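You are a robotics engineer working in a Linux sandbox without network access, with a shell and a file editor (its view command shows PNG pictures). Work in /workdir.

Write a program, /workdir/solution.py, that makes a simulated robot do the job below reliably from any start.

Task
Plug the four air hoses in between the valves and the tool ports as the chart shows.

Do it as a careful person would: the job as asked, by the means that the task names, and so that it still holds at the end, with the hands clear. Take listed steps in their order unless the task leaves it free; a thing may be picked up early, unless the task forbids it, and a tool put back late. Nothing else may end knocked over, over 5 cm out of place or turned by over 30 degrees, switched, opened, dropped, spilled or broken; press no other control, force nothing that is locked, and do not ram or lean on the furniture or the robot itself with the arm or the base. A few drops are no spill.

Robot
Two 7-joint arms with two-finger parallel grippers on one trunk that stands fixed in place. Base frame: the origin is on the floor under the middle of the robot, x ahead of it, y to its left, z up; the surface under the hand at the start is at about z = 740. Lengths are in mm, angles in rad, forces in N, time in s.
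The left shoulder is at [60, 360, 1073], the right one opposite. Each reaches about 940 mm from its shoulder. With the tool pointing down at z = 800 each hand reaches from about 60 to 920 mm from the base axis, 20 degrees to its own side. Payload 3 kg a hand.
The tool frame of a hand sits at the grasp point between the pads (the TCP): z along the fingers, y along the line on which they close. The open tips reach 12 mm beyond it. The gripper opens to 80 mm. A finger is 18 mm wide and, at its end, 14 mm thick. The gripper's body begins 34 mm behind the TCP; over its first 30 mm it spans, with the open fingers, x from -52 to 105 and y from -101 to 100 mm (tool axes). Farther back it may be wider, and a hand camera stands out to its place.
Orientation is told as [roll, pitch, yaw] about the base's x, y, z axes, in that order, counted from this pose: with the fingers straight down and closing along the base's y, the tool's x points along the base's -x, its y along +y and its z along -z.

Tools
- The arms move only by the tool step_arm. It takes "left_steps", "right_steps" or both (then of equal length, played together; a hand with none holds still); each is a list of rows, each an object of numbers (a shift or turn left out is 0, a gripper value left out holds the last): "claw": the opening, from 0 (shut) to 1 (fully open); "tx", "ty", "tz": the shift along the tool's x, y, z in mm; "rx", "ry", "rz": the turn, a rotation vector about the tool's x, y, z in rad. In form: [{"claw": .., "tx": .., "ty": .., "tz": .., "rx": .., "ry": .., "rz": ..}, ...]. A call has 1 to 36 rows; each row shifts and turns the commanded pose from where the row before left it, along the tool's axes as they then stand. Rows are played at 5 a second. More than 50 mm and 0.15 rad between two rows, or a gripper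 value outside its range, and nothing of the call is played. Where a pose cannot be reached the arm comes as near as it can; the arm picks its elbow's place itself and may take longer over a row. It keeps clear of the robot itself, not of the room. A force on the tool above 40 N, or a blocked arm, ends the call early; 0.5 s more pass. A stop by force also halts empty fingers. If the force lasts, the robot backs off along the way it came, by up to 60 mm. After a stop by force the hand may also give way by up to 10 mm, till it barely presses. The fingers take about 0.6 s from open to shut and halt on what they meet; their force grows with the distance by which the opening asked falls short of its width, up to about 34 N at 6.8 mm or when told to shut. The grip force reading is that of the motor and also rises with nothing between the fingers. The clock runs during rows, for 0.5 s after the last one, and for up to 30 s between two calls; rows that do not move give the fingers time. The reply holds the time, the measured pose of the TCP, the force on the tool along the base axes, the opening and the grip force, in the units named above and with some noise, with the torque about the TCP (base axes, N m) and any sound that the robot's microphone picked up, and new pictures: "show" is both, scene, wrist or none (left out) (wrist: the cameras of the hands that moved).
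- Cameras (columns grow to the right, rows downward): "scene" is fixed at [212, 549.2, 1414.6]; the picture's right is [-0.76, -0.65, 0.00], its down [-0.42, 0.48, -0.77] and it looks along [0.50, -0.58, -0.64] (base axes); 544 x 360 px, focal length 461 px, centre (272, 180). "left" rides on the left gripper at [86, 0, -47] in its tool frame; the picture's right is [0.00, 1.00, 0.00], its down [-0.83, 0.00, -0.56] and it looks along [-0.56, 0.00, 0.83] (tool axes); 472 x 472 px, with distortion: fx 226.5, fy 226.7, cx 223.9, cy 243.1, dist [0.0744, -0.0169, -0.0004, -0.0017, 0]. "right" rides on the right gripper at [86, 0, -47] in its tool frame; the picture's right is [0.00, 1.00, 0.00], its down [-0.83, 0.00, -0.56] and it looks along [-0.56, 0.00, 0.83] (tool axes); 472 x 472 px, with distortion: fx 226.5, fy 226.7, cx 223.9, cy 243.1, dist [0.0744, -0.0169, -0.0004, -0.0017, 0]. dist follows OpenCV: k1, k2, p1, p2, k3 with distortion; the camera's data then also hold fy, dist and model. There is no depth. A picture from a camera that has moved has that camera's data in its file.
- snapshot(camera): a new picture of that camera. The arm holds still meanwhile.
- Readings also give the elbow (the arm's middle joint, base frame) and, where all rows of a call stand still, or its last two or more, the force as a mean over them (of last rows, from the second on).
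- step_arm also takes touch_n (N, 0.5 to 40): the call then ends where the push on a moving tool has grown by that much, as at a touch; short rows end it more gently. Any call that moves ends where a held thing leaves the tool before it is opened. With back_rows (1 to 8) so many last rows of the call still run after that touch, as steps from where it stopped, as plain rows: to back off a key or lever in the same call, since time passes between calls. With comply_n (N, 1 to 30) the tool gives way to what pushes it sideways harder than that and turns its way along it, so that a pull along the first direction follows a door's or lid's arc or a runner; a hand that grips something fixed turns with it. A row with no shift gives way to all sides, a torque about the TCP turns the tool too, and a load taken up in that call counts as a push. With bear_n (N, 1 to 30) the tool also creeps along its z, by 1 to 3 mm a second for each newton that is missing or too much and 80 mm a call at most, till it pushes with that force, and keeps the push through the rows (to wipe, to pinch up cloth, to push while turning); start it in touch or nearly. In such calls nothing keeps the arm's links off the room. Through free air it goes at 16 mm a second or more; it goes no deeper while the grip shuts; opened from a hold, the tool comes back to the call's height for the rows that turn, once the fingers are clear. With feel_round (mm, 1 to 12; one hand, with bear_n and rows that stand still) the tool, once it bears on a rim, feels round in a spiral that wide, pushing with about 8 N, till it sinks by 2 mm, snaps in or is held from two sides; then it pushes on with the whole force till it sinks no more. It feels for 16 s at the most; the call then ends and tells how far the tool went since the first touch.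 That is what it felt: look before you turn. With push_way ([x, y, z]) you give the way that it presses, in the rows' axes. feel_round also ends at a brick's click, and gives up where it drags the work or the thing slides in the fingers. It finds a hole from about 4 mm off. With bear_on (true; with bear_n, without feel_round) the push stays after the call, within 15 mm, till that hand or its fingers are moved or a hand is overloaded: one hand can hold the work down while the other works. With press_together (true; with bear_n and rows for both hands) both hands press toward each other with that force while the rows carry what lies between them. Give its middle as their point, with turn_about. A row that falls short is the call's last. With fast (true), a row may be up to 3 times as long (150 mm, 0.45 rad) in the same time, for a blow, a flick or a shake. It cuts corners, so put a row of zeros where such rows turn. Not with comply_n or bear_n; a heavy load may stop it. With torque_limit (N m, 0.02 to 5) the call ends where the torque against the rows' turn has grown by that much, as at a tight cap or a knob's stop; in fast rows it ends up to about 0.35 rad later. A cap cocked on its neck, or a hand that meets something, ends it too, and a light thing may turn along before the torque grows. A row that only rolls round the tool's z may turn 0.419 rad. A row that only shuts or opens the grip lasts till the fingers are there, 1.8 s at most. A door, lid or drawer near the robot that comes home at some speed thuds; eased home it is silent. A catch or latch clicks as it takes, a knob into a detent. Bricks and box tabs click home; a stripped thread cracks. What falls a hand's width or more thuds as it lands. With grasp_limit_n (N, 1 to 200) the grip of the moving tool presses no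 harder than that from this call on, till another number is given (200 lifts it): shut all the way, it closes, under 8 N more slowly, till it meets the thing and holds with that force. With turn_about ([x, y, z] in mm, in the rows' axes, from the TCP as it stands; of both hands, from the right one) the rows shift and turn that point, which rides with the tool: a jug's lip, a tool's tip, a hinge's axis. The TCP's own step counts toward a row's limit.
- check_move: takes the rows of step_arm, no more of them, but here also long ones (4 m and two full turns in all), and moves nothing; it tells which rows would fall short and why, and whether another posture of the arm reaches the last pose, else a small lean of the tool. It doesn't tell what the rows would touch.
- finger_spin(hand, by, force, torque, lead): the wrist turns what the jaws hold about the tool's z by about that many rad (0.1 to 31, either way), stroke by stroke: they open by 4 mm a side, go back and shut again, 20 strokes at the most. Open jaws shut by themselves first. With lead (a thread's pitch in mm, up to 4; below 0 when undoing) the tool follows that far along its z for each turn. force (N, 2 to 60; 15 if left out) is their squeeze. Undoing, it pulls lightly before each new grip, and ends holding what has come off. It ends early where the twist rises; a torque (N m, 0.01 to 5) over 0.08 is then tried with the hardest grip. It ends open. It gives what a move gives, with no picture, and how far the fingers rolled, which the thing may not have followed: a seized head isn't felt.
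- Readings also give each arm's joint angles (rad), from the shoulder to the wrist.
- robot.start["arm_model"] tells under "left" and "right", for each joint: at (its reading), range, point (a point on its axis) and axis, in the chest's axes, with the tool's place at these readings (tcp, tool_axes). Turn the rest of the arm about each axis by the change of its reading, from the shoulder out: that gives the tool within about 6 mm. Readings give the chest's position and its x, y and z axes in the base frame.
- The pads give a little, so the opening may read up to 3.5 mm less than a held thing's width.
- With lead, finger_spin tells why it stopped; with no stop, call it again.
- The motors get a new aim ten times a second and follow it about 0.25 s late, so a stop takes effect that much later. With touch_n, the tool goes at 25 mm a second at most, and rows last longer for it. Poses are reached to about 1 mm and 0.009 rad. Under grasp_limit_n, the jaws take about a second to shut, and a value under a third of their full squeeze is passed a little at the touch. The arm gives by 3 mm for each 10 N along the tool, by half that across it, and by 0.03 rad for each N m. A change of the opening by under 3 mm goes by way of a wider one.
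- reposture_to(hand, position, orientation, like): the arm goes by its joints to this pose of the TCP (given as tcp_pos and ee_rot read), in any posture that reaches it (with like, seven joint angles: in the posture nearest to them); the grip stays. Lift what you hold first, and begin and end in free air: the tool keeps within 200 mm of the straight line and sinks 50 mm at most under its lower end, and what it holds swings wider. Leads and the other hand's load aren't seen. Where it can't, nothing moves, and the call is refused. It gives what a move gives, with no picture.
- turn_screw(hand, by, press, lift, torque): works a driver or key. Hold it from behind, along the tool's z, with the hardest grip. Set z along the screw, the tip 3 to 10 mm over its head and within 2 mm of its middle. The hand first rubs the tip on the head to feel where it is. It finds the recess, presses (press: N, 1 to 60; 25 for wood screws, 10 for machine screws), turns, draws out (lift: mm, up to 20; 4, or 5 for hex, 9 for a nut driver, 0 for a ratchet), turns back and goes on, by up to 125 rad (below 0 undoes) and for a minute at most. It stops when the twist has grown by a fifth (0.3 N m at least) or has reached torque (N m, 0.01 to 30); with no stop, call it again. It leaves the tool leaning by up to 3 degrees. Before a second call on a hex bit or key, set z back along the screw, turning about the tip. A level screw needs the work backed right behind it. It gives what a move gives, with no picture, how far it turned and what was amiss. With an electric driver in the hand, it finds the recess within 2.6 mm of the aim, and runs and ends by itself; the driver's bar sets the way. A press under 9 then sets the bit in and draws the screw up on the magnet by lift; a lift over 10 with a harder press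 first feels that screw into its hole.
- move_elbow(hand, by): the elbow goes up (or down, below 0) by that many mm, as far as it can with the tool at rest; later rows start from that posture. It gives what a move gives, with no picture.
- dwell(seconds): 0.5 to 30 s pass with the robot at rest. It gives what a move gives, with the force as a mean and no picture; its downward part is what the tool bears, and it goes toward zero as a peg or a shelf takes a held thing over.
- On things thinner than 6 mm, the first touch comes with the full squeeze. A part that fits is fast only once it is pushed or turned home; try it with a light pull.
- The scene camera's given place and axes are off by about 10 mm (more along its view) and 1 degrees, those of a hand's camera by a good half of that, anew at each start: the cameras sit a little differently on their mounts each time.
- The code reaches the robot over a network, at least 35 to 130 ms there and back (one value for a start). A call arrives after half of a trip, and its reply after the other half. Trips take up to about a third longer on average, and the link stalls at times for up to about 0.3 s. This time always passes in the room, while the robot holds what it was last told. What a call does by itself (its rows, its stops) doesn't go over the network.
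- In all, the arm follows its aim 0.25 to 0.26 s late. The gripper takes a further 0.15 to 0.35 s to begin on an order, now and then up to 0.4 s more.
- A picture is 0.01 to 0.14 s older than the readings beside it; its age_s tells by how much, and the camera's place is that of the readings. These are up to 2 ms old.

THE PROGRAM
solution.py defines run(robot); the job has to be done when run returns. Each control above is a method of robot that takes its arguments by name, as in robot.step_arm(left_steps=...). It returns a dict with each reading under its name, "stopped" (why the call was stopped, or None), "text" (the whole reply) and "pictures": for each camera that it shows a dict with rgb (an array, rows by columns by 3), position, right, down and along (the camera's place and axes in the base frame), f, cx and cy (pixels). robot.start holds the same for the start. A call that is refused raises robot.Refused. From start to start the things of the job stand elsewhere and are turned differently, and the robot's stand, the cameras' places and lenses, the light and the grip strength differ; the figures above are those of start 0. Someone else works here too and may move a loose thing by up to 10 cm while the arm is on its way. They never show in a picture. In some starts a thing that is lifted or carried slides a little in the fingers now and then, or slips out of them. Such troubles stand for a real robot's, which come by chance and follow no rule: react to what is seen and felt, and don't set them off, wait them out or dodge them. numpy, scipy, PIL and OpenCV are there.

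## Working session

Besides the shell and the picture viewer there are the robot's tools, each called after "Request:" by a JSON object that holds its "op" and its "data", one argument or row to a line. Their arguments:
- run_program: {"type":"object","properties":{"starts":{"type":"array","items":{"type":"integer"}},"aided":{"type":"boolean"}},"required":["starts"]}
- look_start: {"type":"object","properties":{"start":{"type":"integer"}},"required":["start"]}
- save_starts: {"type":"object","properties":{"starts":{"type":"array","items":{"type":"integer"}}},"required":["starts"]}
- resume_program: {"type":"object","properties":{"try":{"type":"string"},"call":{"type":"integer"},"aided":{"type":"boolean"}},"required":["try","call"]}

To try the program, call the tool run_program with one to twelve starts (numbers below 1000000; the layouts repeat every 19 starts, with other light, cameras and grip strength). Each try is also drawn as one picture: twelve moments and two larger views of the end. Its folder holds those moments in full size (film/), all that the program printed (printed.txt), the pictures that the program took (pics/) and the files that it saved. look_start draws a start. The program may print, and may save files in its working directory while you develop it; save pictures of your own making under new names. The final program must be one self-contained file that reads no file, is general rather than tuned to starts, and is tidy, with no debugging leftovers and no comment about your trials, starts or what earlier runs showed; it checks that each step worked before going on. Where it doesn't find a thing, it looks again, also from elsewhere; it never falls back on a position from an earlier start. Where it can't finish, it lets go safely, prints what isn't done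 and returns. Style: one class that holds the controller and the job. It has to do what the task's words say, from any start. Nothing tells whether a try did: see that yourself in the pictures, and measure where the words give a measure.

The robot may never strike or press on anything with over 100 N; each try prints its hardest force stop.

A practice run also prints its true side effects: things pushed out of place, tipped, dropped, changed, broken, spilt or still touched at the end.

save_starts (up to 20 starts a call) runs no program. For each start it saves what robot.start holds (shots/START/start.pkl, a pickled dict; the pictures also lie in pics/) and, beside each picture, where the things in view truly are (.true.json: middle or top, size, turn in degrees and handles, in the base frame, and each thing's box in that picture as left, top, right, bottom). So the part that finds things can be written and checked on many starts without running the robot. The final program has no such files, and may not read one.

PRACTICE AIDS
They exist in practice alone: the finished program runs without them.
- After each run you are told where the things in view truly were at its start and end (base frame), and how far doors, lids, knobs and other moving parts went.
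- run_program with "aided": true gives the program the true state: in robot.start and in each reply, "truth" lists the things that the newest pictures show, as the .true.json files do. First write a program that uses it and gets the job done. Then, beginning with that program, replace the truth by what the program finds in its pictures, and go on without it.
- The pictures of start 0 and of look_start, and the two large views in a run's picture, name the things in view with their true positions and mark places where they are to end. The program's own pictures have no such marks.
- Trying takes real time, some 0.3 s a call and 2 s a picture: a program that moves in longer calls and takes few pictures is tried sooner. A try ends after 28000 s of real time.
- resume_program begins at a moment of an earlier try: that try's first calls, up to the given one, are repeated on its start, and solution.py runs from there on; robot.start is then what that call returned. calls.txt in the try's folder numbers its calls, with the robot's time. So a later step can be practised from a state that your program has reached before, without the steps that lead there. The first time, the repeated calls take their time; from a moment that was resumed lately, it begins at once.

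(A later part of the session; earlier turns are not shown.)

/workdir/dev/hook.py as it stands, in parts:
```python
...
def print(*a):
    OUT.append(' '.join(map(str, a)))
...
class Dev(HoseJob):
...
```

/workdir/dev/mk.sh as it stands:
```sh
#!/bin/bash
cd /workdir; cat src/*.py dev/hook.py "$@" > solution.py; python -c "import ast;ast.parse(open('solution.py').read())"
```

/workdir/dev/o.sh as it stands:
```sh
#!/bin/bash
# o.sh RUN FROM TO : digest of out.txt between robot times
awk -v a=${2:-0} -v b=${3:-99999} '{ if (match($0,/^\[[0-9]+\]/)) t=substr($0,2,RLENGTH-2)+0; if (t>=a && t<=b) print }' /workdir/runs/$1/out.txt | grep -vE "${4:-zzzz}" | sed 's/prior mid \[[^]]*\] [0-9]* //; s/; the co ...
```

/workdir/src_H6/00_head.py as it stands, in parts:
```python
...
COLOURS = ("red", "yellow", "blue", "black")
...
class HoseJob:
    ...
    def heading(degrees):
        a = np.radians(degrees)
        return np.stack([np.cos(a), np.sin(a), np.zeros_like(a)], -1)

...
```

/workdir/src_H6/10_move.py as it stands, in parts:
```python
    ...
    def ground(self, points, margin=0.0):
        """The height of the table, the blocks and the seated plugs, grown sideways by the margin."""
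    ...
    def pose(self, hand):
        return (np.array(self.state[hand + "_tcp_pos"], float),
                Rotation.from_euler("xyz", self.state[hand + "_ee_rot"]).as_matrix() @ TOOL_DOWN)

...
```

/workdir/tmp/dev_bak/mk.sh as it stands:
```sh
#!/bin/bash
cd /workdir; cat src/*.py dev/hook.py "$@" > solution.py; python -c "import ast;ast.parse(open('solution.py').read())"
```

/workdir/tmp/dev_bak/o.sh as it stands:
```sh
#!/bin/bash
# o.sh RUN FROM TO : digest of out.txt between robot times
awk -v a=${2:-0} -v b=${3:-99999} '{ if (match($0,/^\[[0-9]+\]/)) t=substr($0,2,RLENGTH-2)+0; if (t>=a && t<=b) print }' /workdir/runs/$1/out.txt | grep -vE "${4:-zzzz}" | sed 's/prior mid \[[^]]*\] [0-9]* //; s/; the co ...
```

Request:
{"op": "run_program", "data": {
  "starts": [112,113,114,115,116,117,118,130,134,135,148,149],
  "aided": true
}}

```text
start 112: the program ran to its end; ended at 789 s after 576 calls; force stops 0; side effects: none; picture: runs/048_start112/film.png
truly, at the start (base frame, mm): blue air hose middle [719.0, -279.0, 751.0]; blue hose plug middle [596.0, -294.0, 748.0], turned -66.0 degrees; blue hose plug middle [619.0, -346.0, 748.0], turned -67.0 degrees; red air hose middle [741.0, 252.0, 744.0]; red hose plug middle [627.0, 302.0, 748.0], turned -101.0 degrees; red hose plug middle [616.0, 247.0, 748.0], turned -101.0 degrees; yellow air hose middle [791.0, 151.0, 744.0]; yellow hose plug middle [670.0, 172.0, 748.0], turned -86.0 degrees; yellow hose plug middle [670.0, 117.0, 748.0], turned -86.0 degrees; black air hose middle [830.0, -270.0, 744.0]; black hose plug middle [707.0, -253.0, 748.0], turned -85.0 degrees; black hose plug middle [712.0, -309.0, 748.0], turned -85.0 degrees
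truly, at the end (base frame, mm): blue air hose middle [702.0, 17.0, 903.0]; blue hose plug middle [763.0, -12.0, 796.0], turned -11.0 degrees; blue hose plug middle [653.0, 40.0, 796.0], turned 34.0 degrees; red air hose middle [709.0, 18.0, 914.0]; red hose plug middle [764.0, 64.0, 796.0], turned -179.0 degrees; red hose plug middle [652.0, -20.0, 796.0], turned -174.0 degrees; yellow air hose middle [711.0, -120.0, 914.0]; yellow hose plug middle [653.0, -80.0, 796.0], turned -39.0 degrees; yellow hose plug middle [764.0, -164.0, 796.0], turned -106.0 degrees; black air hose middle [712.0, -113.0, 911.0]; black hose plug middle [652.0, -140.0, 796.0], turned -14.0 degrees; black hose plug middle [764.0, -88.0, 796.0], turned -71.0 degrees
seated 8 ['real 975 calls 303 checks 75 views 73']

start 113: the program ran to its end; ended at 719 s after 510 calls; force stops 0; side effects: none; picture: runs/048_start113/film.png
truly, at the start (base frame, mm): blue air hose middle [715.0, -356.0, 744.0]; blue hose plug middle [591.0, -330.0, 748.0], turned -85.0 degrees; blue hose plug middle [596.0, -386.0, 748.0], turned -85.0 degrees; red air hose middle [723.0, 210.0, 744.0]; red hose plug middle [614.0, 269.0, 748.0], turned -106.0 degrees; red hose plug middle [599.0, 216.0, 748.0], turned -106.0 degrees; yellow air hose middle [725.0, 129.0, 760.0]; yellow hose plug middle [611.0, 173.0, 750.0], turned -98.0 degrees; yellow hose plug middle [605.0, 115.0, 749.0], turned -98.0 degrees; black air hose middle [818.0, -298.0, 744.0]; black hose plug middle [699.0, -263.0, 748.0], turned -93.0 degrees; black hose plug middle [695.0, -319.0, 748.0], turned -93.0 degrees
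truly, at the end (base frame, mm): blue air hose middle [717.0, 9.0, 913.0]; blue hose plug middle [652.0, 40.0, 796.0], turned -64.0 degrees; blue hose plug middle [764.0, -12.0, 796.0], turned -20.0 degrees; red air hose middle [712.0, 11.0, 914.0]; red hose plug middle [764.0, 63.0, 796.0], turned -168.0 degrees; red hose plug middle [652.0, -20.0, 796.0], turned 176.0 degrees; yellow air hose middle [698.0, -131.0, 909.0]; yellow hose plug middle [653.0, -80.0, 796.0], turned -112.0 degrees; yellow hose plug middle [764.0, -164.0, 796.0], turned -102.0 degrees; black air hose middle [712.0, -119.0, 913.0]; black hose plug middle [652.0, -140.0, 796.0], turned -12.0 degrees; black hose plug middle [764.0, -88.0, 796.0], turned -67.0 degrees
seated 8 ['real 889 calls 277 checks 69 views 62']

start 114: the program ran to its end; ended at 837 s after 623 calls; force stops 0; side effects: none; picture: runs/048_start114/film.png
truly, at the start (base frame, mm): blue air hose middle [722.0, -227.0, 762.0]; blue hose plug middle [599.0, -240.0, 748.0], turned -65.0 degrees; blue hose plug middle [623.0, -291.0, 748.0], turned -66.0 degrees; red air hose middle [784.0, 362.0, 744.0]; red hose plug middle [661.0, 347.0, 748.0], turned -70.0 degrees; red hose plug middle [680.0, 294.0, 748.0], turned -70.0 degrees; yellow air hose middle [788.0, 187.0, 744.0]; yellow hose plug middle [667.0, 218.0, 748.0], turned -91.0 degrees; yellow hose plug middle [666.0, 162.0, 748.0], turned -91.0 degrees; black air hose middle [843.0, -273.0, 744.0]; black hose plug middle [720.0, -253.0, 748.0], turned -86.0 degrees; black hose plug middle [724.0, -309.0, 748.0], turned -86.0 degrees
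truly, at the end (base frame, mm): blue air hose middle [707.0, -10.0, 910.0]; blue hose plug middle [652.0, 40.0, 796.0], turned -38.0 degrees; blue hose plug middle [764.0, -12.0, 796.0], turned -63.0 degrees; red air hose middle [704.0, 13.0, 914.0]; red hose plug middle [764.0, 63.0, 796.0], turned -179.0 degrees; red hose plug middle [653.0, -20.0, 796.0], turned -174.0 degrees; yellow air hose middle [712.0, -117.0, 914.0]; yellow hose plug middle [653.0, -80.0, 796.0], turned -33.0 degrees; yellow hose plug middle [764.0, -164.0, 796.0], turned -108.0 degrees; black air hose middle [715.0, -112.0, 912.0]; black hose plug middle [652.0, -140.0, 796.0], turned -18.0 degrees; black hose plug middle [764.0, -88.0, 796.0], turned -71.0 degrees
seated 8 ['the blue plug slipped in the right hand', 'the blue plug slipped in the right hand', 'real 1094 calls 330 checks 85 views 81']

start 115: the program ran to its end; ended at 791 s after 584 calls; force stops 0; side effects: none; picture: runs/048_start115/film.png
truly, at the start (base frame, mm): blue air hose middle [811.0, -454.0, 744.0]; blue hose plug middle [710.0, -380.0, 748.0], turned -114.0 degrees; blue hose plug middle [689.0, -432.0, 748.0], turned -113.0 degrees; red air hose middle [833.0, 295.0, 744.0]; red hose plug middle [711.0, 322.0, 748.0], turned -90.0 degrees; red hose plug middle [712.0, 266.0, 748.0], turned -89.0 degrees; yellow air hose middle [749.0, 221.0, 744.0]; yellow hose plug middle [622.0, 199.0, 748.0], turned -56.0 degrees; yellow hose plug middle [653.0, 153.0, 748.0], turned -56.0 degrees; black air hose middle [780.0, -354.0, 744.0]; black hose plug middle [693.0, -266.0, 748.0], turned -122.0 degrees; black hose plug middle [662.0, -312.0, 748.0], turned -122.0 degrees
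truly, at the end (base frame, mm): blue air hose middle [710.0, 12.0, 913.0]; blue hose plug middle [652.0, 40.0, 796.0], turned -108.0 degrees; blue hose plug middle [764.0, -12.0, 796.0], turned -101.0 degrees; red air hose middle [709.0, 23.0, 914.0]; red hose plug middle [764.0, 64.0, 796.0], turned -118.0 degrees; red hose plug middle [652.0, -20.0, 796.0], turned 178.0 degrees; yellow air hose middle [715.0, -131.0, 914.0]; yellow hose plug middle [652.0, -80.0, 796.0], turned -97.0 degrees; yellow hose plug middle [764.0, -164.0, 796.0], turned -43.0 degrees; black air hose middle [719.0, -119.0, 912.0]; black hose plug middle [652.0, -140.0, 796.0], turned -10.0 degrees; black hose plug middle [764.0, -88.0, 796.0], turned -21.0 degrees
seated 8 ['real 974 calls 307 checks 77 views 72']

start 116: the program ran to its end; ended at 771 s after 564 calls; force stops 0; side effects: none; picture: runs/048_start116/film.png
truly, at the start (base frame, mm): blue air hose middle [850.0, -489.0, 744.0]; blue hose plug middle [764.0, -399.0, 748.0], turned -123.0 degrees; blue hose plug middle [734.0, -446.0, 748.0], turned -123.0 degrees; red air hose middle [738.0, 294.0, 744.0]; red hose plug middle [614.0, 300.0, 748.0], turned -80.0 degrees; red hose plug middle [624.0, 245.0, 748.0], turned -80.0 degrees; yellow air hose middle [803.0, 153.0, 744.0]; yellow hose plug middle [698.0, 217.0, 748.0], turned -108.0 degrees; yellow hose plug middle [678.0, 165.0, 748.0], turned -108.0 degrees; black air hose middle [789.0, -333.0, 744.0]; black hose plug middle [678.0, -277.0, 748.0], turned -104.0 degrees; black hose plug middle [665.0, -331.0, 748.0], turned -104.0 degrees
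truly, at the end (base frame, mm): blue air hose middle [712.0, 15.0, 911.0]; blue hose plug middle [764.0, -12.0, 796.0], turned -83.0 degrees; blue hose plug middle [652.0, 40.0, 796.0], turned -125.0 degrees; red air hose middle [711.0, 14.0, 914.0]; red hose plug middle [764.0, 63.0, 796.0], turned -177.0 degrees; red hose plug middle [652.0, -20.0, 796.0], turned -159.0 degrees; yellow air hose middle [708.0, -121.0, 914.0]; yellow hose plug middle [652.0, -80.0, 796.0], turned -30.0 degrees; yellow hose plug middle [764.0, -164.0, 796.0], turned -106.0 degrees; black air hose middle [714.0, -113.0, 910.0]; black hose plug middle [764.0, -88.0, 796.0], turned -62.0 degrees; black hose plug middle [653.0, -140.0, 796.0], turned -30.0 degrees
seated 8 ['real 1009 calls 299 checks 86 views 67']

start 117: the program ran to its end; ended at 860 s after 624 calls; force stops 0; side effects: none; picture: runs/048_start117/film.png
truly, at the start (base frame, mm): blue air hose middle [738.0, -400.0, 749.0]; blue hose plug middle [621.0, -421.0, 749.0], turned 92.0 degrees; blue hose plug middle [630.0, -450.0, 750.0], turned 123.0 degrees; red air hose middle [847.0, 216.0, 744.0]; red hose plug middle [764.0, 308.0, 748.0], turned -125.0 degrees; red hose plug middle [732.0, 262.0, 748.0], turned -125.0 degrees; yellow air hose middle [739.0, 247.0, 751.0]; yellow hose plug middle [621.0, 266.0, 748.0], turned -91.0 degrees; yellow hose plug middle [620.0, 210.0, 748.0], turned -91.0 degrees; black air hose middle [773.0, -340.0, 746.0]; black hose plug middle [695.0, -244.0, 748.0], turned -128.0 degrees; black hose plug middle [664.0, -281.0, 749.0], turned -131.0 degrees
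truly, at the end (base frame, mm): blue air hose middle [704.0, -5.0, 908.0]; blue hose plug middle [652.0, 40.0, 796.0], turned 63.0 degrees; blue hose plug middle [764.0, -12.0, 796.0], turned 73.0 degrees; red air hose middle [708.0, 23.0, 914.0]; red hose plug middle [764.0, 64.0, 796.0], turned -110.0 degrees; red hose plug middle [652.0, -20.0, 796.0], turned 178.0 degrees; yellow air hose middle [705.0, -118.0, 913.0]; yellow hose plug middle [652.0, -80.0, 796.0], turned -96.0 degrees; yellow hose plug middle [764.0, -164.0, 796.0], turned -71.0 degrees; black air hose middle [721.0, -114.0, 911.0]; black hose plug middle [764.0, -88.0, 796.0], turned -121.0 degrees; black hose plug middle [652.0, -140.0, 796.0], turned -25.0 degrees
seated 8 ['real 1078 calls 311 checks 107 views 76']

start 118: the program ran to its end; ended at 839 s after 595 calls; force stops 0; side effects: none; picture: runs/048_start118/film.png
truly, at the start (base frame, mm): blue air hose middle [716.0, -236.0, 762.0]; blue hose plug middle [597.0, -261.0, 748.0], turned -63.0 degrees; blue hose plug middle [623.0, -311.0, 748.0], turned -63.0 degrees; red air hose middle [703.0, 209.0, 744.0]; red hose plug middle [581.0, 233.0, 748.0], turned -89.0 degrees; red hose plug middle [583.0, 178.0, 748.0], turned -88.0 degrees; yellow air hose middle [785.0, 144.0, 746.0]; yellow hose plug middle [683.0, 208.0, 748.0], turned -115.0 degrees; yellow hose plug middle [659.0, 157.0, 748.0], turned -115.0 degrees; black air hose middle [829.0, -295.0, 744.0]; black hose plug middle [708.0, -268.0, 748.0], turned -89.0 degrees; black hose plug middle [708.0, -324.0, 748.0], turned -89.0 degrees
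truly, at the end (base frame, mm): blue air hose middle [707.0, 7.0, 914.0]; blue hose plug middle [652.0, 40.0, 796.0], turned -57.0 degrees; blue hose plug middle [764.0, -12.0, 796.0], turned -11.0 degrees; red air hose middle [710.0, 12.0, 914.0]; red hose plug middle [764.0, 63.0, 796.0], turned -169.0 degrees; red hose plug middle [652.0, -20.0, 796.0], turned 175.0 degrees; yellow air hose middle [719.0, -120.0, 912.0]; yellow hose plug middle [764.0, -164.0, 796.0], turned -170.0 degrees; yellow hose plug middle [652.0, -80.0, 796.0], turned -179.0 degrees; black air hose middle [711.0, -119.0, 913.0]; black hose plug middle [652.0, -140.0, 796.0], turned -13.0 degrees; black hose plug middle [763.0, -88.0, 796.0], turned -77.0 degrees
seated 8 ['the other end of the yellow hose could not be taken', 'real 1046 calls 303 checks 94 views 76']

start 130: the program ran to its end; ended at 704 s after 497 calls; force stops 0; side effects: none; picture: runs/048_start130/film.png
truly, at the start (base frame, mm): blue air hose middle [724.0, -413.0, 744.0]; blue hose plug middle [599.0, -409.0, 748.0], turned -79.0 degrees; blue hose plug middle [610.0, -464.0, 748.0], turned -79.0 degrees; red air hose middle [714.0, 347.0, 744.0]; red hose plug middle [597.0, 304.0, 748.0], turned -57.0 degrees; red hose plug middle [628.0, 257.0, 748.0], turned -57.0 degrees; yellow air hose middle [726.0, 150.0, 744.0]; yellow hose plug middle [612.0, 197.0, 748.0], turned -100.0 degrees; yellow hose plug middle [602.0, 142.0, 748.0], turned -100.0 degrees; black air hose middle [750.0, -330.0, 744.0]; black hose plug middle [638.0, -277.0, 748.0], turned -102.0 degrees; black hose plug middle [626.0, -332.0, 748.0], turned -102.0 degrees
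truly, at the end (base frame, mm): blue air hose middle [706.0, 21.0, 914.0]; blue hose plug middle [652.0, 40.0, 796.0], turned -67.0 degrees; blue hose plug middle [764.0, -12.0, 796.0], turned -20.0 degrees; red air hose middle [709.0, 17.0, 914.0]; red hose plug middle [764.0, 64.0, 796.0], turned -169.0 degrees; red hose plug middle [653.0, -20.0, 796.0], turned 172.0 degrees; yellow air hose middle [714.0, -130.0, 913.0]; yellow hose plug middle [653.0, -80.0, 796.0], turned -100.0 degrees; yellow hose plug middle [764.0, -164.0, 796.0], turned -85.0 degrees; black air hose middle [719.0, -124.0, 911.0]; black hose plug middle [652.0, -140.0, 796.0], turned -13.0 degrees; black hose plug middle [764.0, -88.0, 796.0], turned -20.0 degrees
seated 8 ['real 824 calls 266 checks 79 views 57']

start 134: the program ran to its end; ended at 905 s after 664 calls; force stops 0; side effects: none; picture: runs/048_start134/film.png
truly, at the start (base frame, mm): blue air hose middle [811.0, -454.0, 744.0]; blue hose plug middle [710.0, -380.0, 748.0], turned -114.0 degrees; blue hose plug middle [689.0, -432.0, 748.0], turned -113.0 degrees; red air hose middle [833.0, 295.0, 744.0]; red hose plug middle [711.0, 322.0, 748.0], turned -90.0 degrees; red hose plug middle [712.0, 266.0, 748.0], turned -89.0 degrees; yellow air hose middle [749.0, 221.0, 744.0]; yellow hose plug middle [622.0, 199.0, 748.0], turned -56.0 degrees; yellow hose plug middle [654.0, 152.0, 748.0], turned -56.0 degrees; black air hose middle [780.0, -354.0, 744.0]; black hose plug middle [693.0, -266.0, 748.0], turned -122.0 degrees; black hose plug middle [662.0, -312.0, 748.0], turned -122.0 degrees
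truly, at the end (base frame, mm): blue air hose middle [712.0, 16.0, 911.0]; blue hose plug middle [763.0, -12.0, 796.0], turned -83.0 degrees; blue hose plug middle [653.0, 40.0, 796.0], turned -125.0 degrees; red air hose middle [710.0, 22.0, 914.0]; red hose plug middle [764.0, 64.0, 796.0], turned -112.0 degrees; red hose plug middle [653.0, -20.0, 796.0], turned 175.0 degrees; yellow air hose middle [718.0, -133.0, 912.0]; yellow hose plug middle [653.0, -80.0, 796.0], turned -93.0 degrees; yellow hose plug middle [764.0, -164.0, 796.0], turned -47.0 degrees; black air hose middle [715.0, -114.0, 910.0]; black hose plug middle [763.0, -88.0, 796.0], turned -67.0 degrees; black hose plug middle [652.0, -140.0, 796.0], turned -22.0 degrees
seated 8 ['the red plug slipped in the left hand', 'real 1124 calls 352 checks 106 views 75']

start 135: the program ran to its end; ended at 844 s after 611 calls; force stops 0; side effects: none; picture: runs/048_start135/film.png
truly, at the start (base frame, mm): blue air hose middle [850.0, -489.0, 744.0]; blue hose plug middle [764.0, -399.0, 748.0], turned -123.0 degrees; blue hose plug middle [734.0, -446.0, 748.0], turned -123.0 degrees; red air hose middle [738.0, 294.0, 744.0]; red hose plug middle [614.0, 300.0, 748.0], turned -80.0 degrees; red hose plug middle [624.0, 245.0, 748.0], turned -80.0 degrees; yellow air hose middle [803.0, 153.0, 744.0]; yellow hose plug middle [698.0, 217.0, 748.0], turned -108.0 degrees; yellow hose plug middle [678.0, 165.0, 748.0], turned -108.0 degrees; black air hose middle [789.0, -333.0, 744.0]; black hose plug middle [678.0, -277.0, 748.0], turned -104.0 degrees; black hose plug middle [665.0, -331.0, 748.0], turned -104.0 degrees
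truly, at the end (base frame, mm): blue air hose middle [713.0, 16.0, 911.0]; blue hose plug middle [764.0, -12.0, 796.0], turned -82.0 degrees; blue hose plug middle [652.0, 40.0, 796.0], turned -125.0 degrees; red air hose middle [712.0, 14.0, 914.0]; red hose plug middle [764.0, 63.0, 796.0], turned -177.0 degrees; red hose plug middle [653.0, -20.0, 797.0], turned -178.0 degrees; yellow air hose middle [708.0, -123.0, 914.0]; yellow hose plug middle [652.0, -81.0, 796.0], turned -37.0 degrees; yellow hose plug middle [763.0, -164.0, 796.0], turned -101.0 degrees; black air hose middle [713.0, -115.0, 912.0]; black hose plug middle [764.0, -89.0, 796.0], turned -65.0 degrees; black hose plug middle [653.0, -140.0, 796.0], turned -71.0 degrees
seated 8 ['real 1104 calls 310 checks 90 views 79']

start 148: the program ran to its end; ended at 813 s after 609 calls; force stops 0; side effects: none; picture: runs/048_start148/film.png
truly, at the start (base frame, mm): blue air hose middle [839.0, -439.0, 744.0]; blue hose plug middle [727.0, -391.0, 748.0], turned -100.0 degrees; blue hose plug middle [716.0, -426.0, 748.0], turned -108.0 degrees; red air hose middle [719.0, 293.0, 744.0]; red hose plug middle [600.0, 256.0, 748.0], turned -60.0 degrees; red hose plug middle [629.0, 207.0, 748.0], turned -60.0 degrees; yellow air hose middle [818.0, 162.0, 744.0]; yellow hose plug middle [700.0, 201.0, 748.0], turned -95.0 degrees; yellow hose plug middle [695.0, 145.0, 748.0], turned -95.0 degrees; black air hose middle [713.0, -331.0, 744.0]; black hose plug middle [599.0, -284.0, 748.0], turned -99.0 degrees; black hose plug middle [589.0, -339.0, 748.0], turned -98.0 degrees
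truly, at the end (base frame, mm): blue air hose middle [713.0, 21.0, 910.0]; blue hose plug middle [763.0, -12.0, 796.0], turned -65.0 degrees; blue hose plug middle [653.0, 40.0, 796.0], turned -121.0 degrees; red air hose middle [711.0, 15.0, 914.0]; red hose plug middle [764.0, 63.0, 796.0], turned -175.0 degrees; red hose plug middle [652.0, -20.0, 796.0], turned -158.0 degrees; yellow air hose middle [708.0, -121.0, 914.0]; yellow hose plug middle [652.0, -81.0, 796.0], turned -36.0 degrees; yellow hose plug middle [764.0, -164.0, 796.0], turned -98.0 degrees; black air hose middle [715.0, -113.0, 910.0]; black hose plug middle [764.0, -88.0, 796.0], turned -64.0 degrees; black hose plug middle [653.0, -140.0, 796.0], turned -20.0 degrees
seated 8 ['the red plug slipped in the left hand', 'real 998 calls 317 checks 104 views 70']

start 149: the program ran to its end; ended at 725 s after 508 calls; force stops 0; side effects: none; picture: runs/048_start149/film.png
truly, at the start (base frame, mm): blue air hose middle [724.0, -413.0, 744.0]; blue hose plug middle [599.0, -409.0, 748.0], turned -79.0 degrees; blue hose plug middle [610.0, -464.0, 748.0], turned -79.0 degrees; red air hose middle [714.0, 347.0, 744.0]; red hose plug middle [597.0, 304.0, 748.0], turned -57.0 degrees; red hose plug middle [628.0, 257.0, 748.0], turned -57.0 degrees; yellow air hose middle [726.0, 150.0, 744.0]; yellow hose plug middle [612.0, 197.0, 748.0], turned -100.0 degrees; yellow hose plug middle [602.0, 142.0, 748.0], turned -100.0 degrees; black air hose middle [750.0, -330.0, 744.0]; black hose plug middle [638.0, -277.0, 748.0], turned -102.0 degrees; black hose plug middle [626.0, -332.0, 748.0], turned -102.0 degrees
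truly, at the end (base frame, mm): blue air hose middle [707.0, 15.0, 914.0]; blue hose plug middle [652.0, 40.0, 796.0], turned -64.0 degrees; blue hose plug middle [764.0, -12.0, 796.0], turned -25.0 degrees; red air hose middle [708.0, 13.0, 914.0]; red hose plug middle [764.0, 64.0, 796.0], turned -171.0 degrees; red hose plug middle [652.0, -20.0, 796.0], turned 175.0 degrees; yellow air hose middle [712.0, -127.0, 913.0]; yellow hose plug middle [652.0, -80.0, 796.0], turned -106.0 degrees; yellow hose plug middle [764.0, -164.0, 796.0], turned -88.0 degrees; black air hose middle [717.0, -121.0, 911.0]; black hose plug middle [652.0, -140.0, 796.0], turned -16.0 degrees; black hose plug middle [764.0, -88.0, 796.0], turned -23.0 degrees
seated 8 ['the red plug slipped in the left hand', 'real 890 calls 280 checks 69 views 60']
```

```bash
cd /workdir && grep -h "REST" runs/048_*/out.txt | cut -c1-140; cat runs/04[58]_*/out.txt | grep inspect | grep -oE "[a-z]{3}:[0-9.]+/[-0-9.]+" | awk -F'[:/]' '{ if(!($1 in mn)||$2<mn[$1]) mn[$1]=$2; if(!($1 in mx)||$3>mx[$1]) mx[$1]=$3 } END {for(k in mn) print k, mn[k], mx[k]}'; cat runs/04[58]_*/out.txt | grep inspect | grep -oE "[a-z]{3}:[0-9.]+/[-0-9.]+" | awk -F'[:/]' '$2<0.27 || $3>2' | tr '\n' ' '; echo; grep -B9 "SEATED ('valve', 1)" runs/048_start135/out.txt | cut -c1-150; grep -c "'bear_n': 24, " runs/048_*/out.txt | head -0; cat runs/04[58]_*/out.txt | grep -c "feel_round"; cat runs/04[58]_*/out.txt | grep "feel_round" | grep -vc "sank"
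```

```text
[426] REST right [605.  22. 846.] 200 try 2 (array([ 560., -450., 1070.]), True) miss 1
[318] REST left [ 542. -155. 1043.] 140 try 2 (array([ 560.,  450., 1070.]), True) miss 1
[491] REST right [607.  23. 848.] 200 try 2 (array([ 560., -450., 1070.]), True) miss 0
[675] REST right [602. -19. 846.] 176 try 2 (array([ 560., -450., 1070.]), True) miss 1
[433] REST right [610.  25. 847.] 200 try 2 (array([ 560., -450., 1070.]), True) miss 1
[875] REST right [605. -21. 848.] 180 try 2 (array([ 560., -450., 1070.]), True) miss 1
[472] REST right [606.  22. 849.] 201 try 2 (array([ 560., -450., 1070.]), True) miss 1
[424] REST right [609.  24. 848.] 200 try 2 (array([ 560., -450., 1070.]), True) miss 0
[573] REST right [606. -27. 850.] 190 try 2 (array([ 560., -450., 1070.]), True) miss 1
blu 0.41 0.5
red 0.36 1.0
bla 0.31 0.5
yel 0.26 3.0
yel:0.30/3.0 yel:0.26/1.0 
[525] take right red [657. 192. 967.] az 225 tilt 65 w 36.0 angle 48.0 behind 0 cost 0.8
[541] == red held ['left', 'right'] seated 4 call 411
[552] carried right [(('port', 0), 90), (('valve', 1), 190)] gap 53
[552] plug_in right ('valve', 1) 190.0
[552]    held #53 w=14.8 slid 0.0 err along 1.1 across 2.1 tilt 8
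[570]     right {'bear_n': 5, 'feel_round': 5} [648.  -21.2 820.8] F [-0.1, 0.6, 0.7]   it sank and bears again, or is held from two sides; the comman
[572]     right {'bear_n': 22} [647.3 -21.5 814.6] F [-4.8, -2.7, 20.0] snap 
[576]     right {'bear_n': 3} [647.5 -21.3 814.7] F [-3.5, 0.6, -2.7]  
[578]     right {'bear_n': 24} [647.2 -21.4 814.3] F [-7.1, -3.6, 23.1]  
[586] SEATED ('valve', 1) True [797.0]
194
6
```

```bash
cd /workdir && cat > dev/x7.py <<'E'

LIMIT = 10
_prep, _take = Dev.prepare, Dev.take
def prep(s):
    _prep(s); g = np.random.default_rng(int(abs(s.robot.start['left_tcp_pos'][0] * 1000 + s.robot.start['right_tcp_pos'][1] * 77)))
    s.chart = {c: {'valve': int(a), 'port': int(b)} for c, a, b in zip(COLOURS, g.permutation(4), g.permutation(4))}
    print('A chart', ' '.join(f'{c[:3]}{v["valve"]}{v["port"]}' for c, v in s.chart.items())); s.fake = g.uniform(0, 360), g.uniform(15, 90)
def tk(s, hand, o):
    if s.fake and o.plug.lying:
        d = s.heading(np.float64(s.fake[0])) * s.fake[1]
        if s.ground(o.plug.centre + d, 40) > s.table + 1: d = -d
        o = Record(**vars(o)); o.plug = Record(**vars(o.plug)); o.plug.centre = o.plug.centre + d; o.pose = (o.pose[0] + d, o.pose[1])
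        try: return _take(s, hand, o)
        except Trouble: s.fake = None; raise
    return _take(s, hand, o)
Dev.prepare, Dev.take = prep, tk
E
dev/mk.sh dev/x2.py dev/x7.py && echo ok
```

```text
ok
```

Request:
{"op": "run_program", "data": {
  "starts": [0,5,7,10,11,13,15,17],
  "aided": true
}}

```text
start 0: the program ran to its end; ended at 741 s after 558 calls; force stops 0; side effects: none; picture: runs/049_start0/film.png
truly, at the start (base frame, mm): blue air hose middle [722.0, -226.0, 762.0]; blue hose plug middle [600.0, -240.0, 748.0], turned -65.0 degrees; blue hose plug middle [623.0, -291.0, 748.0], turned -66.0 degrees; red air hose middle [784.0, 363.0, 744.0]; red hose plug middle [660.0, 347.0, 748.0], turned -70.0 degrees; red hose plug middle [680.0, 295.0, 748.0], turned -70.0 degrees; yellow air hose middle [788.0, 187.0, 744.0]; yellow hose plug middle [667.0, 218.0, 748.0], turned -91.0 degrees; yellow hose plug middle [666.0, 162.0, 748.0], turned -91.0 degrees; black air hose middle [843.0, -272.0, 744.0]; black hose plug middle [720.0, -253.0, 748.0], turned -86.0 degrees; black hose plug middle [724.0, -309.0, 748.0], turned -86.0 degrees
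truly, at the end (base frame, mm): blue air hose middle [715.0, -24.0, 910.0]; blue hose plug middle [652.0, 40.0, 796.0], turned -48.0 degrees; blue hose plug middle [764.0, -87.0, 796.0], turned 24.0 degrees; red air hose middle [710.0, -50.0, 915.0]; red hose plug middle [764.0, -12.0, 796.0], turned -155.0 degrees; red hose plug middle [652.0, -80.0, 796.0], turned 172.0 degrees; yellow air hose middle [703.0, 25.0, 914.0]; yellow hose plug middle [764.0, 64.0, 796.0], turned -118.0 degrees; yellow hose plug middle [652.0, -20.0, 796.0], turned 179.0 degrees; black air hose middle [712.0, -153.0, 915.0]; black hose plug middle [652.0, -140.0, 796.0], turned 6.0 degrees; black hose plug middle [764.0, -164.0, 796.0], turned -72.0 degrees
seated 8 ['A chart red21 yel10 blu02 bla33', 'the red hose is no longer where it was', 'real 1074 calls 303 checks 74 views 70']

start 5: the program ran to its end; ended at 814 s after 582 calls; force stops 0; side effects: none; picture: runs/049_start5/film.png
truly, at the start (base frame, mm): blue air hose middle [728.0, -342.0, 744.0]; blue hose plug middle [600.0, -331.0, 748.0], turned -63.0 degrees; blue hose plug middle [626.0, -381.0, 748.0], turned -63.0 degrees; red air hose middle [856.0, 361.0, 744.0]; red hose plug middle [734.0, 341.0, 748.0], turned -67.0 degrees; red hose plug middle [755.0, 289.0, 748.0], turned -67.0 degrees; yellow air hose middle [713.0, 179.0, 744.0]; yellow hose plug middle [599.0, 228.0, 748.0], turned -100.0 degrees; yellow hose plug middle [589.0, 173.0, 748.0], turned -100.0 degrees; black air hose middle [833.0, -297.0, 744.0]; black hose plug middle [718.0, -251.0, 748.0], turned -99.0 degrees; black hose plug middle [709.0, -306.0, 748.0], turned -99.0 degrees
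truly, at the end (base frame, mm): blue air hose middle [727.0, -19.0, 896.0]; blue hose plug middle [764.0, 64.0, 796.0], turned -51.0 degrees; blue hose plug middle [653.0, -20.0, 796.0], turned -91.0 degrees; red air hose middle [715.0, -62.0, 904.0]; red hose plug middle [652.0, 39.0, 796.0], turned -92.0 degrees; red hose plug middle [764.0, -163.0, 796.0], turned -106.0 degrees; yellow air hose middle [711.0, -59.0, 910.0]; yellow hose plug middle [764.0, -12.0, 796.0], turned -157.0 degrees; yellow hose plug middle [652.0, -81.0, 796.0], turned -171.0 degrees; black air hose middle [704.0, -120.0, 914.0]; black hose plug middle [652.0, -140.0, 796.0], turned 10.0 degrees; black hose plug middle [764.0, -89.0, 796.0], turned -35.0 degrees
seated 8 ['A chart red03 yel21 blu10 bla32', 'the yellow hose is no longer where it was', 'real 1194 calls 308 checks 77 views 76']

start 7: the program ran to its end; ended at 751 s after 531 calls; force stops 0; side effects: none; picture: runs/049_start7/film.png
truly, at the start (base frame, mm): blue air hose middle [708.0, -400.0, 744.0]; blue hose plug middle [584.0, -390.0, 748.0], turned -82.0 degrees; blue hose plug middle [592.0, -445.0, 748.0], turned -82.0 degrees; red air hose middle [750.0, 367.0, 744.0]; red hose plug middle [635.0, 319.0, 748.0], turned -54.0 degrees; red hose plug middle [668.0, 274.0, 748.0], turned -54.0 degrees; yellow air hose middle [758.0, 136.0, 744.0]; yellow hose plug middle [663.0, 187.0, 748.0], turned -127.0 degrees; yellow hose plug middle [629.0, 142.0, 748.0], turned -126.0 degrees; black air hose middle [728.0, -294.0, 744.0]; black hose plug middle [607.0, -266.0, 748.0], turned -90.0 degrees; black hose plug middle [607.0, -322.0, 748.0], turned -90.0 degrees
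truly, at the end (base frame, mm): blue air hose middle [706.0, -58.0, 904.0]; blue hose plug middle [652.0, 39.0, 796.0], turned -65.0 degrees; blue hose plug middle [764.0, -164.0, 796.0], turned -10.0 degrees; red air hose middle [715.0, 15.0, 914.0]; red hose plug middle [764.0, 63.0, 796.0], turned -159.0 degrees; red hose plug middle [652.0, -20.0, 796.0], turned 178.0 degrees; yellow air hose middle [733.0, -87.0, 903.0]; yellow hose plug middle [764.0, -88.0, 796.0], turned -144.0 degrees; yellow hose plug middle [652.0, -140.0, 796.0], turned -129.0 degrees; black air hose middle [706.0, -58.0, 909.0]; black hose plug middle [764.0, -12.0, 796.0], turned -64.0 degrees; black hose plug middle [652.0, -80.0, 796.0], turned -91.0 degrees
seated 8 ['A chart red10 yel32 blu03 bla21', 'the yellow hose is no longer where it was', 'real 1088 calls 286 checks 71 views 66']

start 10: the program ran to its end; ended at 846 s after 618 calls; force stops 0; side effects: none; picture: runs/049_start10/film.png
truly, at the start (base frame, mm): blue air hose middle [711.0, -424.0, 744.0]; blue hose plug middle [590.0, -395.0, 748.0], turned -91.0 degrees; blue hose plug middle [590.0, -450.0, 748.0], turned -90.0 degrees; red air hose middle [750.0, 259.0, 744.0]; red hose plug middle [632.0, 287.0, 748.0], turned -97.0 degrees; red hose plug middle [626.0, 231.0, 748.0], turned -96.0 degrees; yellow air hose middle [815.0, 199.0, 744.0]; yellow hose plug middle [693.0, 220.0, 748.0], turned -87.0 degrees; yellow hose plug middle [696.0, 164.0, 748.0], turned -87.0 degrees; black air hose middle [764.0, -347.0, 744.0]; black hose plug middle [673.0, -263.0, 748.0], turned -121.0 degrees; black hose plug middle [648.0, -305.0, 748.0], turned -123.0 degrees
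truly, at the end (base frame, mm): blue air hose middle [708.0, -110.0, 915.0]; blue hose plug middle [652.0, -140.0, 797.0], turned 0.0 degrees; blue hose plug middle [764.0, -88.0, 796.0], turned -18.0 degrees; red air hose middle [731.0, -52.0, 897.0]; red hose plug middle [653.0, 39.0, 796.0], turned -158.0 degrees; red hose plug middle [764.0, -164.0, 796.0], turned -111.0 degrees; yellow air hose middle [706.0, -22.0, 912.0]; yellow hose plug middle [764.0, -12.0, 796.0], turned 154.0 degrees; yellow hose plug middle [651.0, -20.0, 796.0], turned 165.0 degrees; black air hose middle [710.0, -18.0, 910.0]; black hose plug middle [764.0, 63.0, 796.0], turned -72.0 degrees; black hose plug middle [653.0, -80.0, 796.0], turned -88.0 degrees
seated 8 ['A chart red03 yel11 blu32 bla20', 'the yellow hose is no longer where it was', 'the other end of the yellow hose could not be taken', 'real 1257 calls 305 checks 120 views 75']

start 11: the program ran to its end; ended at 972 s after 880 calls; force stops 0; side effects: none; picture: runs/049_start11/film.png
truly, at the start (base frame, mm): blue air hose middle [858.0, -337.0, 744.0]; blue hose plug middle [735.0, -360.0, 748.0], turned -66.0 degrees; blue hose plug middle [758.0, -411.0, 748.0], turned -66.0 degrees; red air hose middle [751.0, 288.0, 744.0]; red hose plug middle [654.0, 365.0, 748.0], turned -115.0 degrees; red hose plug middle [630.0, 315.0, 748.0], turned -116.0 degrees; yellow air hose middle [759.0, 213.0, 747.0]; yellow hose plug middle [644.0, 173.0, 748.0], turned -59.0 degrees; yellow hose plug middle [660.0, 139.0, 748.0], turned -65.0 degrees; black air hose middle [712.0, -391.0, 751.0]; black hose plug middle [624.0, -306.0, 749.0], turned -120.0 degrees; black hose plug middle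 [594.0, -355.0, 749.0], turned -121.0 degrees
truly, at the end (base frame, mm): blue air hose middle [706.0, 21.0, 913.0]; blue hose plug middle [653.0, 40.0, 796.0], turned 12.0 degrees; blue hose plug middle [764.0, -12.0, 796.0], turned 76.0 degrees; red air hose middle [713.0, -90.0, 911.0]; red hose plug middle [652.0, -80.0, 796.0], turned -103.0 degrees; red hose plug middle [763.0, -88.0, 796.0], turned -118.0 degrees; yellow air hose middle [717.0, -90.0, 909.0]; yellow hose plug middle [653.0, -21.0, 796.0], turned -88.0 degrees; yellow hose plug middle [764.0, -164.0, 796.0], turned -105.0 degrees; black air hose middle [712.0, -39.0, 905.0]; black hose plug middle [652.0, -140.0, 796.0], turned 102.0 degrees; black hose plug middle [764.0, 63.0, 796.0], turned 67.0 degrees
seated 8 ['A chart red22 yel13 blu01 bla30', 'the red hose is no longer where it was', 'the left hand did not get to its goal (out of reach)', 'real 1556 calls 330 checks 280 views 89']

start 13: the program ran to its end; ended at 968 s after 883 calls; force stops 0; side effects: ah blue hose is still touched; picture: runs/049_start13/film.png
truly, at the start (base frame, mm): blue air hose middle [722.0, -325.0, 746.0]; blue hose plug middle [621.0, -246.0, 748.0], turned -106.0 degrees; blue hose plug middle [606.0, -300.0, 748.0], turned -106.0 degrees; red air hose middle [831.0, 226.0, 746.0]; red hose plug middle [747.0, 315.0, 748.0], turned -124.0 degrees; red hose plug middle [723.0, 284.0, 749.0], turned -130.0 degrees; yellow air hose middle [768.0, 215.0, 744.0]; yellow hose plug middle [646.0, 242.0, 748.0], turned -90.0 degrees; yellow hose plug middle [647.0, 186.0, 748.0], turned -90.0 degrees; black air hose middle [837.0, -301.0, 744.0]; black hose plug middle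 [715.0, -279.0, 748.0], turned -87.0 degrees; black hose plug middle [717.0, -335.0, 748.0], turned -87.0 degrees
truly, at the end (base frame, mm): blue air hose middle [704.0, -380.0, 1330.0]; blue hose plug middle [665.0, -485.0, 1285.0], turned 137.0 degrees; blue hose plug middle [697.0, -484.0, 1287.0], turned 173.0 degrees; red air hose middle [710.0, -77.0, 912.0]; red hose plug middle [764.0, -12.0, 796.0], turned -104.0 degrees; red hose plug middle [652.0, -140.0, 796.0], turned -119.0 degrees; yellow air hose middle [707.0, -11.0, 909.0]; yellow hose plug middle [764.0, 64.0, 796.0], turned -170.0 degrees; yellow hose plug middle [652.0, -80.0, 796.0], turned 174.0 degrees; black air hose middle [709.0, -56.0, 915.0]; black hose plug middle [764.0, -88.0, 796.0], turned 142.0 degrees; black hose plug middle [653.0, -20.0, 796.0], turned 130.0 degrees
seated 6 ['A chart red31 yel20 blu03 bla12', 'the red hose is no longer where it was', 'the other end of the blue hose could not be taken', 'the other end of the blue hose could not be taken', 'the other end of the blue hose could not be taken', 'the right hand cannot lift the hose', 'the right hand cannot lift the hose', 'the right hand cannot lift the hose', 'the right hand cannot lift the hose', 'the right hand cannot lift the hose', 'the right hand cannot lift the hose', 'the right hand cannot lift the hose', "'too many')\n                        ^^^^^^^^^^^^^^^^^^^^^^^^^^^^^^\nRuntimeError: too many\n", 'real 1558 calls 339 checks 258 views 107']

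start 15: the program ran to its end; ended at 722 s after 550 calls; force stops 0; side effects: none; picture: runs/049_start15/film.png
truly, at the start (base frame, mm): blue air hose middle [839.0, -439.0, 744.0]; blue hose plug middle [727.0, -391.0, 748.0], turned -100.0 degrees; blue hose plug middle [716.0, -426.0, 748.0], turned -108.0 degrees; red air hose middle [719.0, 293.0, 744.0]; red hose plug middle [600.0, 256.0, 748.0], turned -60.0 degrees; red hose plug middle [629.0, 207.0, 748.0], turned -60.0 degrees; yellow air hose middle [818.0, 162.0, 744.0]; yellow hose plug middle [700.0, 201.0, 748.0], turned -95.0 degrees; yellow hose plug middle [695.0, 145.0, 748.0], turned -95.0 degrees; black air hose middle [713.0, -331.0, 744.0]; black hose plug middle [599.0, -284.0, 748.0], turned -99.0 degrees; black hose plug middle [589.0, -339.0, 748.0], turned -98.0 degrees
truly, at the end (base frame, mm): blue air hose middle [709.0, -122.0, 914.0]; blue hose plug middle [652.0, -80.0, 796.0], turned 3.0 degrees; blue hose plug middle [764.0, -164.0, 796.0], turned -61.0 degrees; red air hose middle [724.0, -49.0, 901.0]; red hose plug middle [764.0, 63.0, 796.0], turned -170.0 degrees; red hose plug middle [652.0, -140.0, 796.0], turned -115.0 degrees; yellow air hose middle [713.0, 16.0, 912.0]; yellow hose plug middle [652.0, 40.0, 796.0], turned -108.0 degrees; yellow hose plug middle [764.0, -12.0, 796.0], turned -113.0 degrees; black air hose middle [707.0, -50.0, 915.0]; black hose plug middle [652.0, -20.0, 796.0], turned 6.0 degrees; black hose plug middle [764.0, -88.0, 796.0], turned -20.0 degrees
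seated 8 ['A chart red30 yel01 blu23 bla12', 'the yellow hose is no longer where it was', 'real 1024 calls 292 checks 73 views 71']

start 17: the program ran to its end; ended at 1091 s after 770 calls; force stops 1, the hardest at 40 N; side effects: none; picture: runs/049_start17/film.png
truly, at the start (base frame, mm): blue air hose middle [719.0, -279.0, 751.0]; blue hose plug middle [596.0, -294.0, 748.0], turned -66.0 degrees; blue hose plug middle [619.0, -346.0, 748.0], turned -67.0 degrees; red air hose middle [741.0, 252.0, 744.0]; red hose plug middle [627.0, 302.0, 748.0], turned -101.0 degrees; red hose plug middle [616.0, 247.0, 748.0], turned -101.0 degrees; yellow air hose middle [791.0, 151.0, 744.0]; yellow hose plug middle [670.0, 172.0, 748.0], turned -86.0 degrees; yellow hose plug middle [670.0, 117.0, 748.0], turned -86.0 degrees; black air hose middle [830.0, -270.0, 744.0]; black hose plug middle [707.0, -253.0, 748.0], turned -85.0 degrees; black hose plug middle [712.0, -309.0, 748.0], turned -85.0 degrees
truly, at the end (base frame, mm): blue air hose middle [715.0, -29.0, 906.0]; blue hose plug middle [764.0, -88.0, 797.0], turned 102.0 degrees; blue hose plug middle [653.0, 39.0, 797.0], turned 32.0 degrees; red air hose middle [710.0, -95.0, 909.0]; red hose plug middle [652.0, -20.0, 796.0], turned -84.0 degrees; red hose plug middle [764.0, -164.0, 796.0], turned -106.0 degrees; yellow air hose middle [711.0, -35.0, 905.0]; yellow hose plug middle [764.0, 63.0, 796.0], turned -123.0 degrees; yellow hose plug middle [652.0, -139.0, 797.0], turned -124.0 degrees; black air hose middle [718.0, -55.0, 913.0]; black hose plug middle [764.0, -12.0, 796.0], turned -98.0 degrees; black hose plug middle [652.0, -80.0, 796.0], turned -133.0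 degrees
seated 8 ['A chart red13 yel30 blu02 bla21', 'the blue hose is no longer where it was', 'the blue plug slipped in the right hand', 'orce on the tool passed its limit at 40 N (th [686.0, 174.2, 752.4] [290.3, -579.9, 970.2]', 'the yellow plug slipped in the left hand', 'real 1530 calls 408 checks 112 views 90']
```

```bash
cd /workdir && T=$(grep -m1 -E "take .* blue" runs/049_start13/out.txt | grep -oE "^\[[0-9]+\]" | tr -d '[]'); dev/o.sh 049_start13 $((T-10)) 999 "unreachable [a-z]|File|\^|~|bear_n|held #|RECOVER|plug_in|==" | cut -c1-190 | head -40; tail -30 runs/049_start13/out.txt | grep unreach | sort | uniq -c | cut -c1-220 | head -5
```

```text
[647] SEATED ('valve', 2) True [796]
[655] scan right -320 True [64, 65] {} blue 622,-281,750/148/0.68 630,-303,748/178/0.56
[655] take right blue [ 675. -300. 752.] az 184 tilt 0 w 26 angle 90 behind 41 cost 16.2
[712] hanging NOT FOUND [ 712. -396. 1140.] 67 74 [([681, -447, 1110], 138, 67), ([713, -445, 1112], 177, 67)]
[730] REST left [ 510. -318. 1082.] 185 try 2 (array([ 560., 450., 1070.]), True) miss 1
[765] hanging NOT FOUND [ 728. -409. 1175.] 74 82 [([696, -460, 1145], 138, 67), ([728, -459, 1146], 177, 66)]
[783] REST left [ 525. -327. 1046.] 185 try 2 (array([ 560., 450., 1070.]), True) miss 0
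Trouble: the other end of the blue hose could not be taken
[814] hanging NOT FOUND [ 730. -434. 1199.] 82 88 [([698, -485, 1168], 138, 66), ([731, -483, 1170], 177, 66)]
[858] hanging NOT FOUND [ 703. -422. 1246.] 88 95 [([671, -473, 1215], 137, 66), ([703, -471, 1217], 176, 66)]
Trouble: the other end of the blue hose could not be taken
[902] hanging NOT FOUND [ 695. -445. 1282.] 95 101 [([664, -496, 1251], 137, 66), ([696, -495, 1253], 175, 66)]
[942] hanging NOT FOUND [ 696. -435. 1317.] 101 107 [([664, -486, 1286], 137, 65), ([696, -484, 1288], 174, 65)]
Trouble: the other end of the blue hose could not be taken
Trouble: the right hand cannot lift the hose
Trouble: the right hand cannot lift the hose
Trouble: the right hand cannot lift the hose
Trouble: the right hand cannot lift the hose
Trouble: the right hand cannot lift the hose
Trouble: the right hand cannot lift the hose
Trouble: the right hand cannot lift the hose
 self.work()
 self.attempt(self.recover)
 step(*arguments)
 if s.count > LIMIT: raise RuntimeError('too many')
RuntimeError: too many

real 1558 calls 339 checks 258 views 107
      4 [958]       unreachable right: row 1 (row 1: the arm is stretched; short by 16.0 mm and 0.0 rad; another posture of the arm reaches the last pose) of 11
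      3 [958]       unreachable right: row 1 (row 1: the arm is stretched; short by 16.0 mm and 0.0 rad; another posture of the arm reaches the last pose) of 13
      1 [958]       unreachable right: row 1 (row 1: the arm is stretched; short by 16.0 mm and 0.0 rad; another posture of the arm reaches the last pose) of 15
      4 [958]       unreachable right: row 1 (row 1: the arm is stretched; short by 16.0 mm and 0.0 rad; another posture of the arm reaches the last pose) of 9
```

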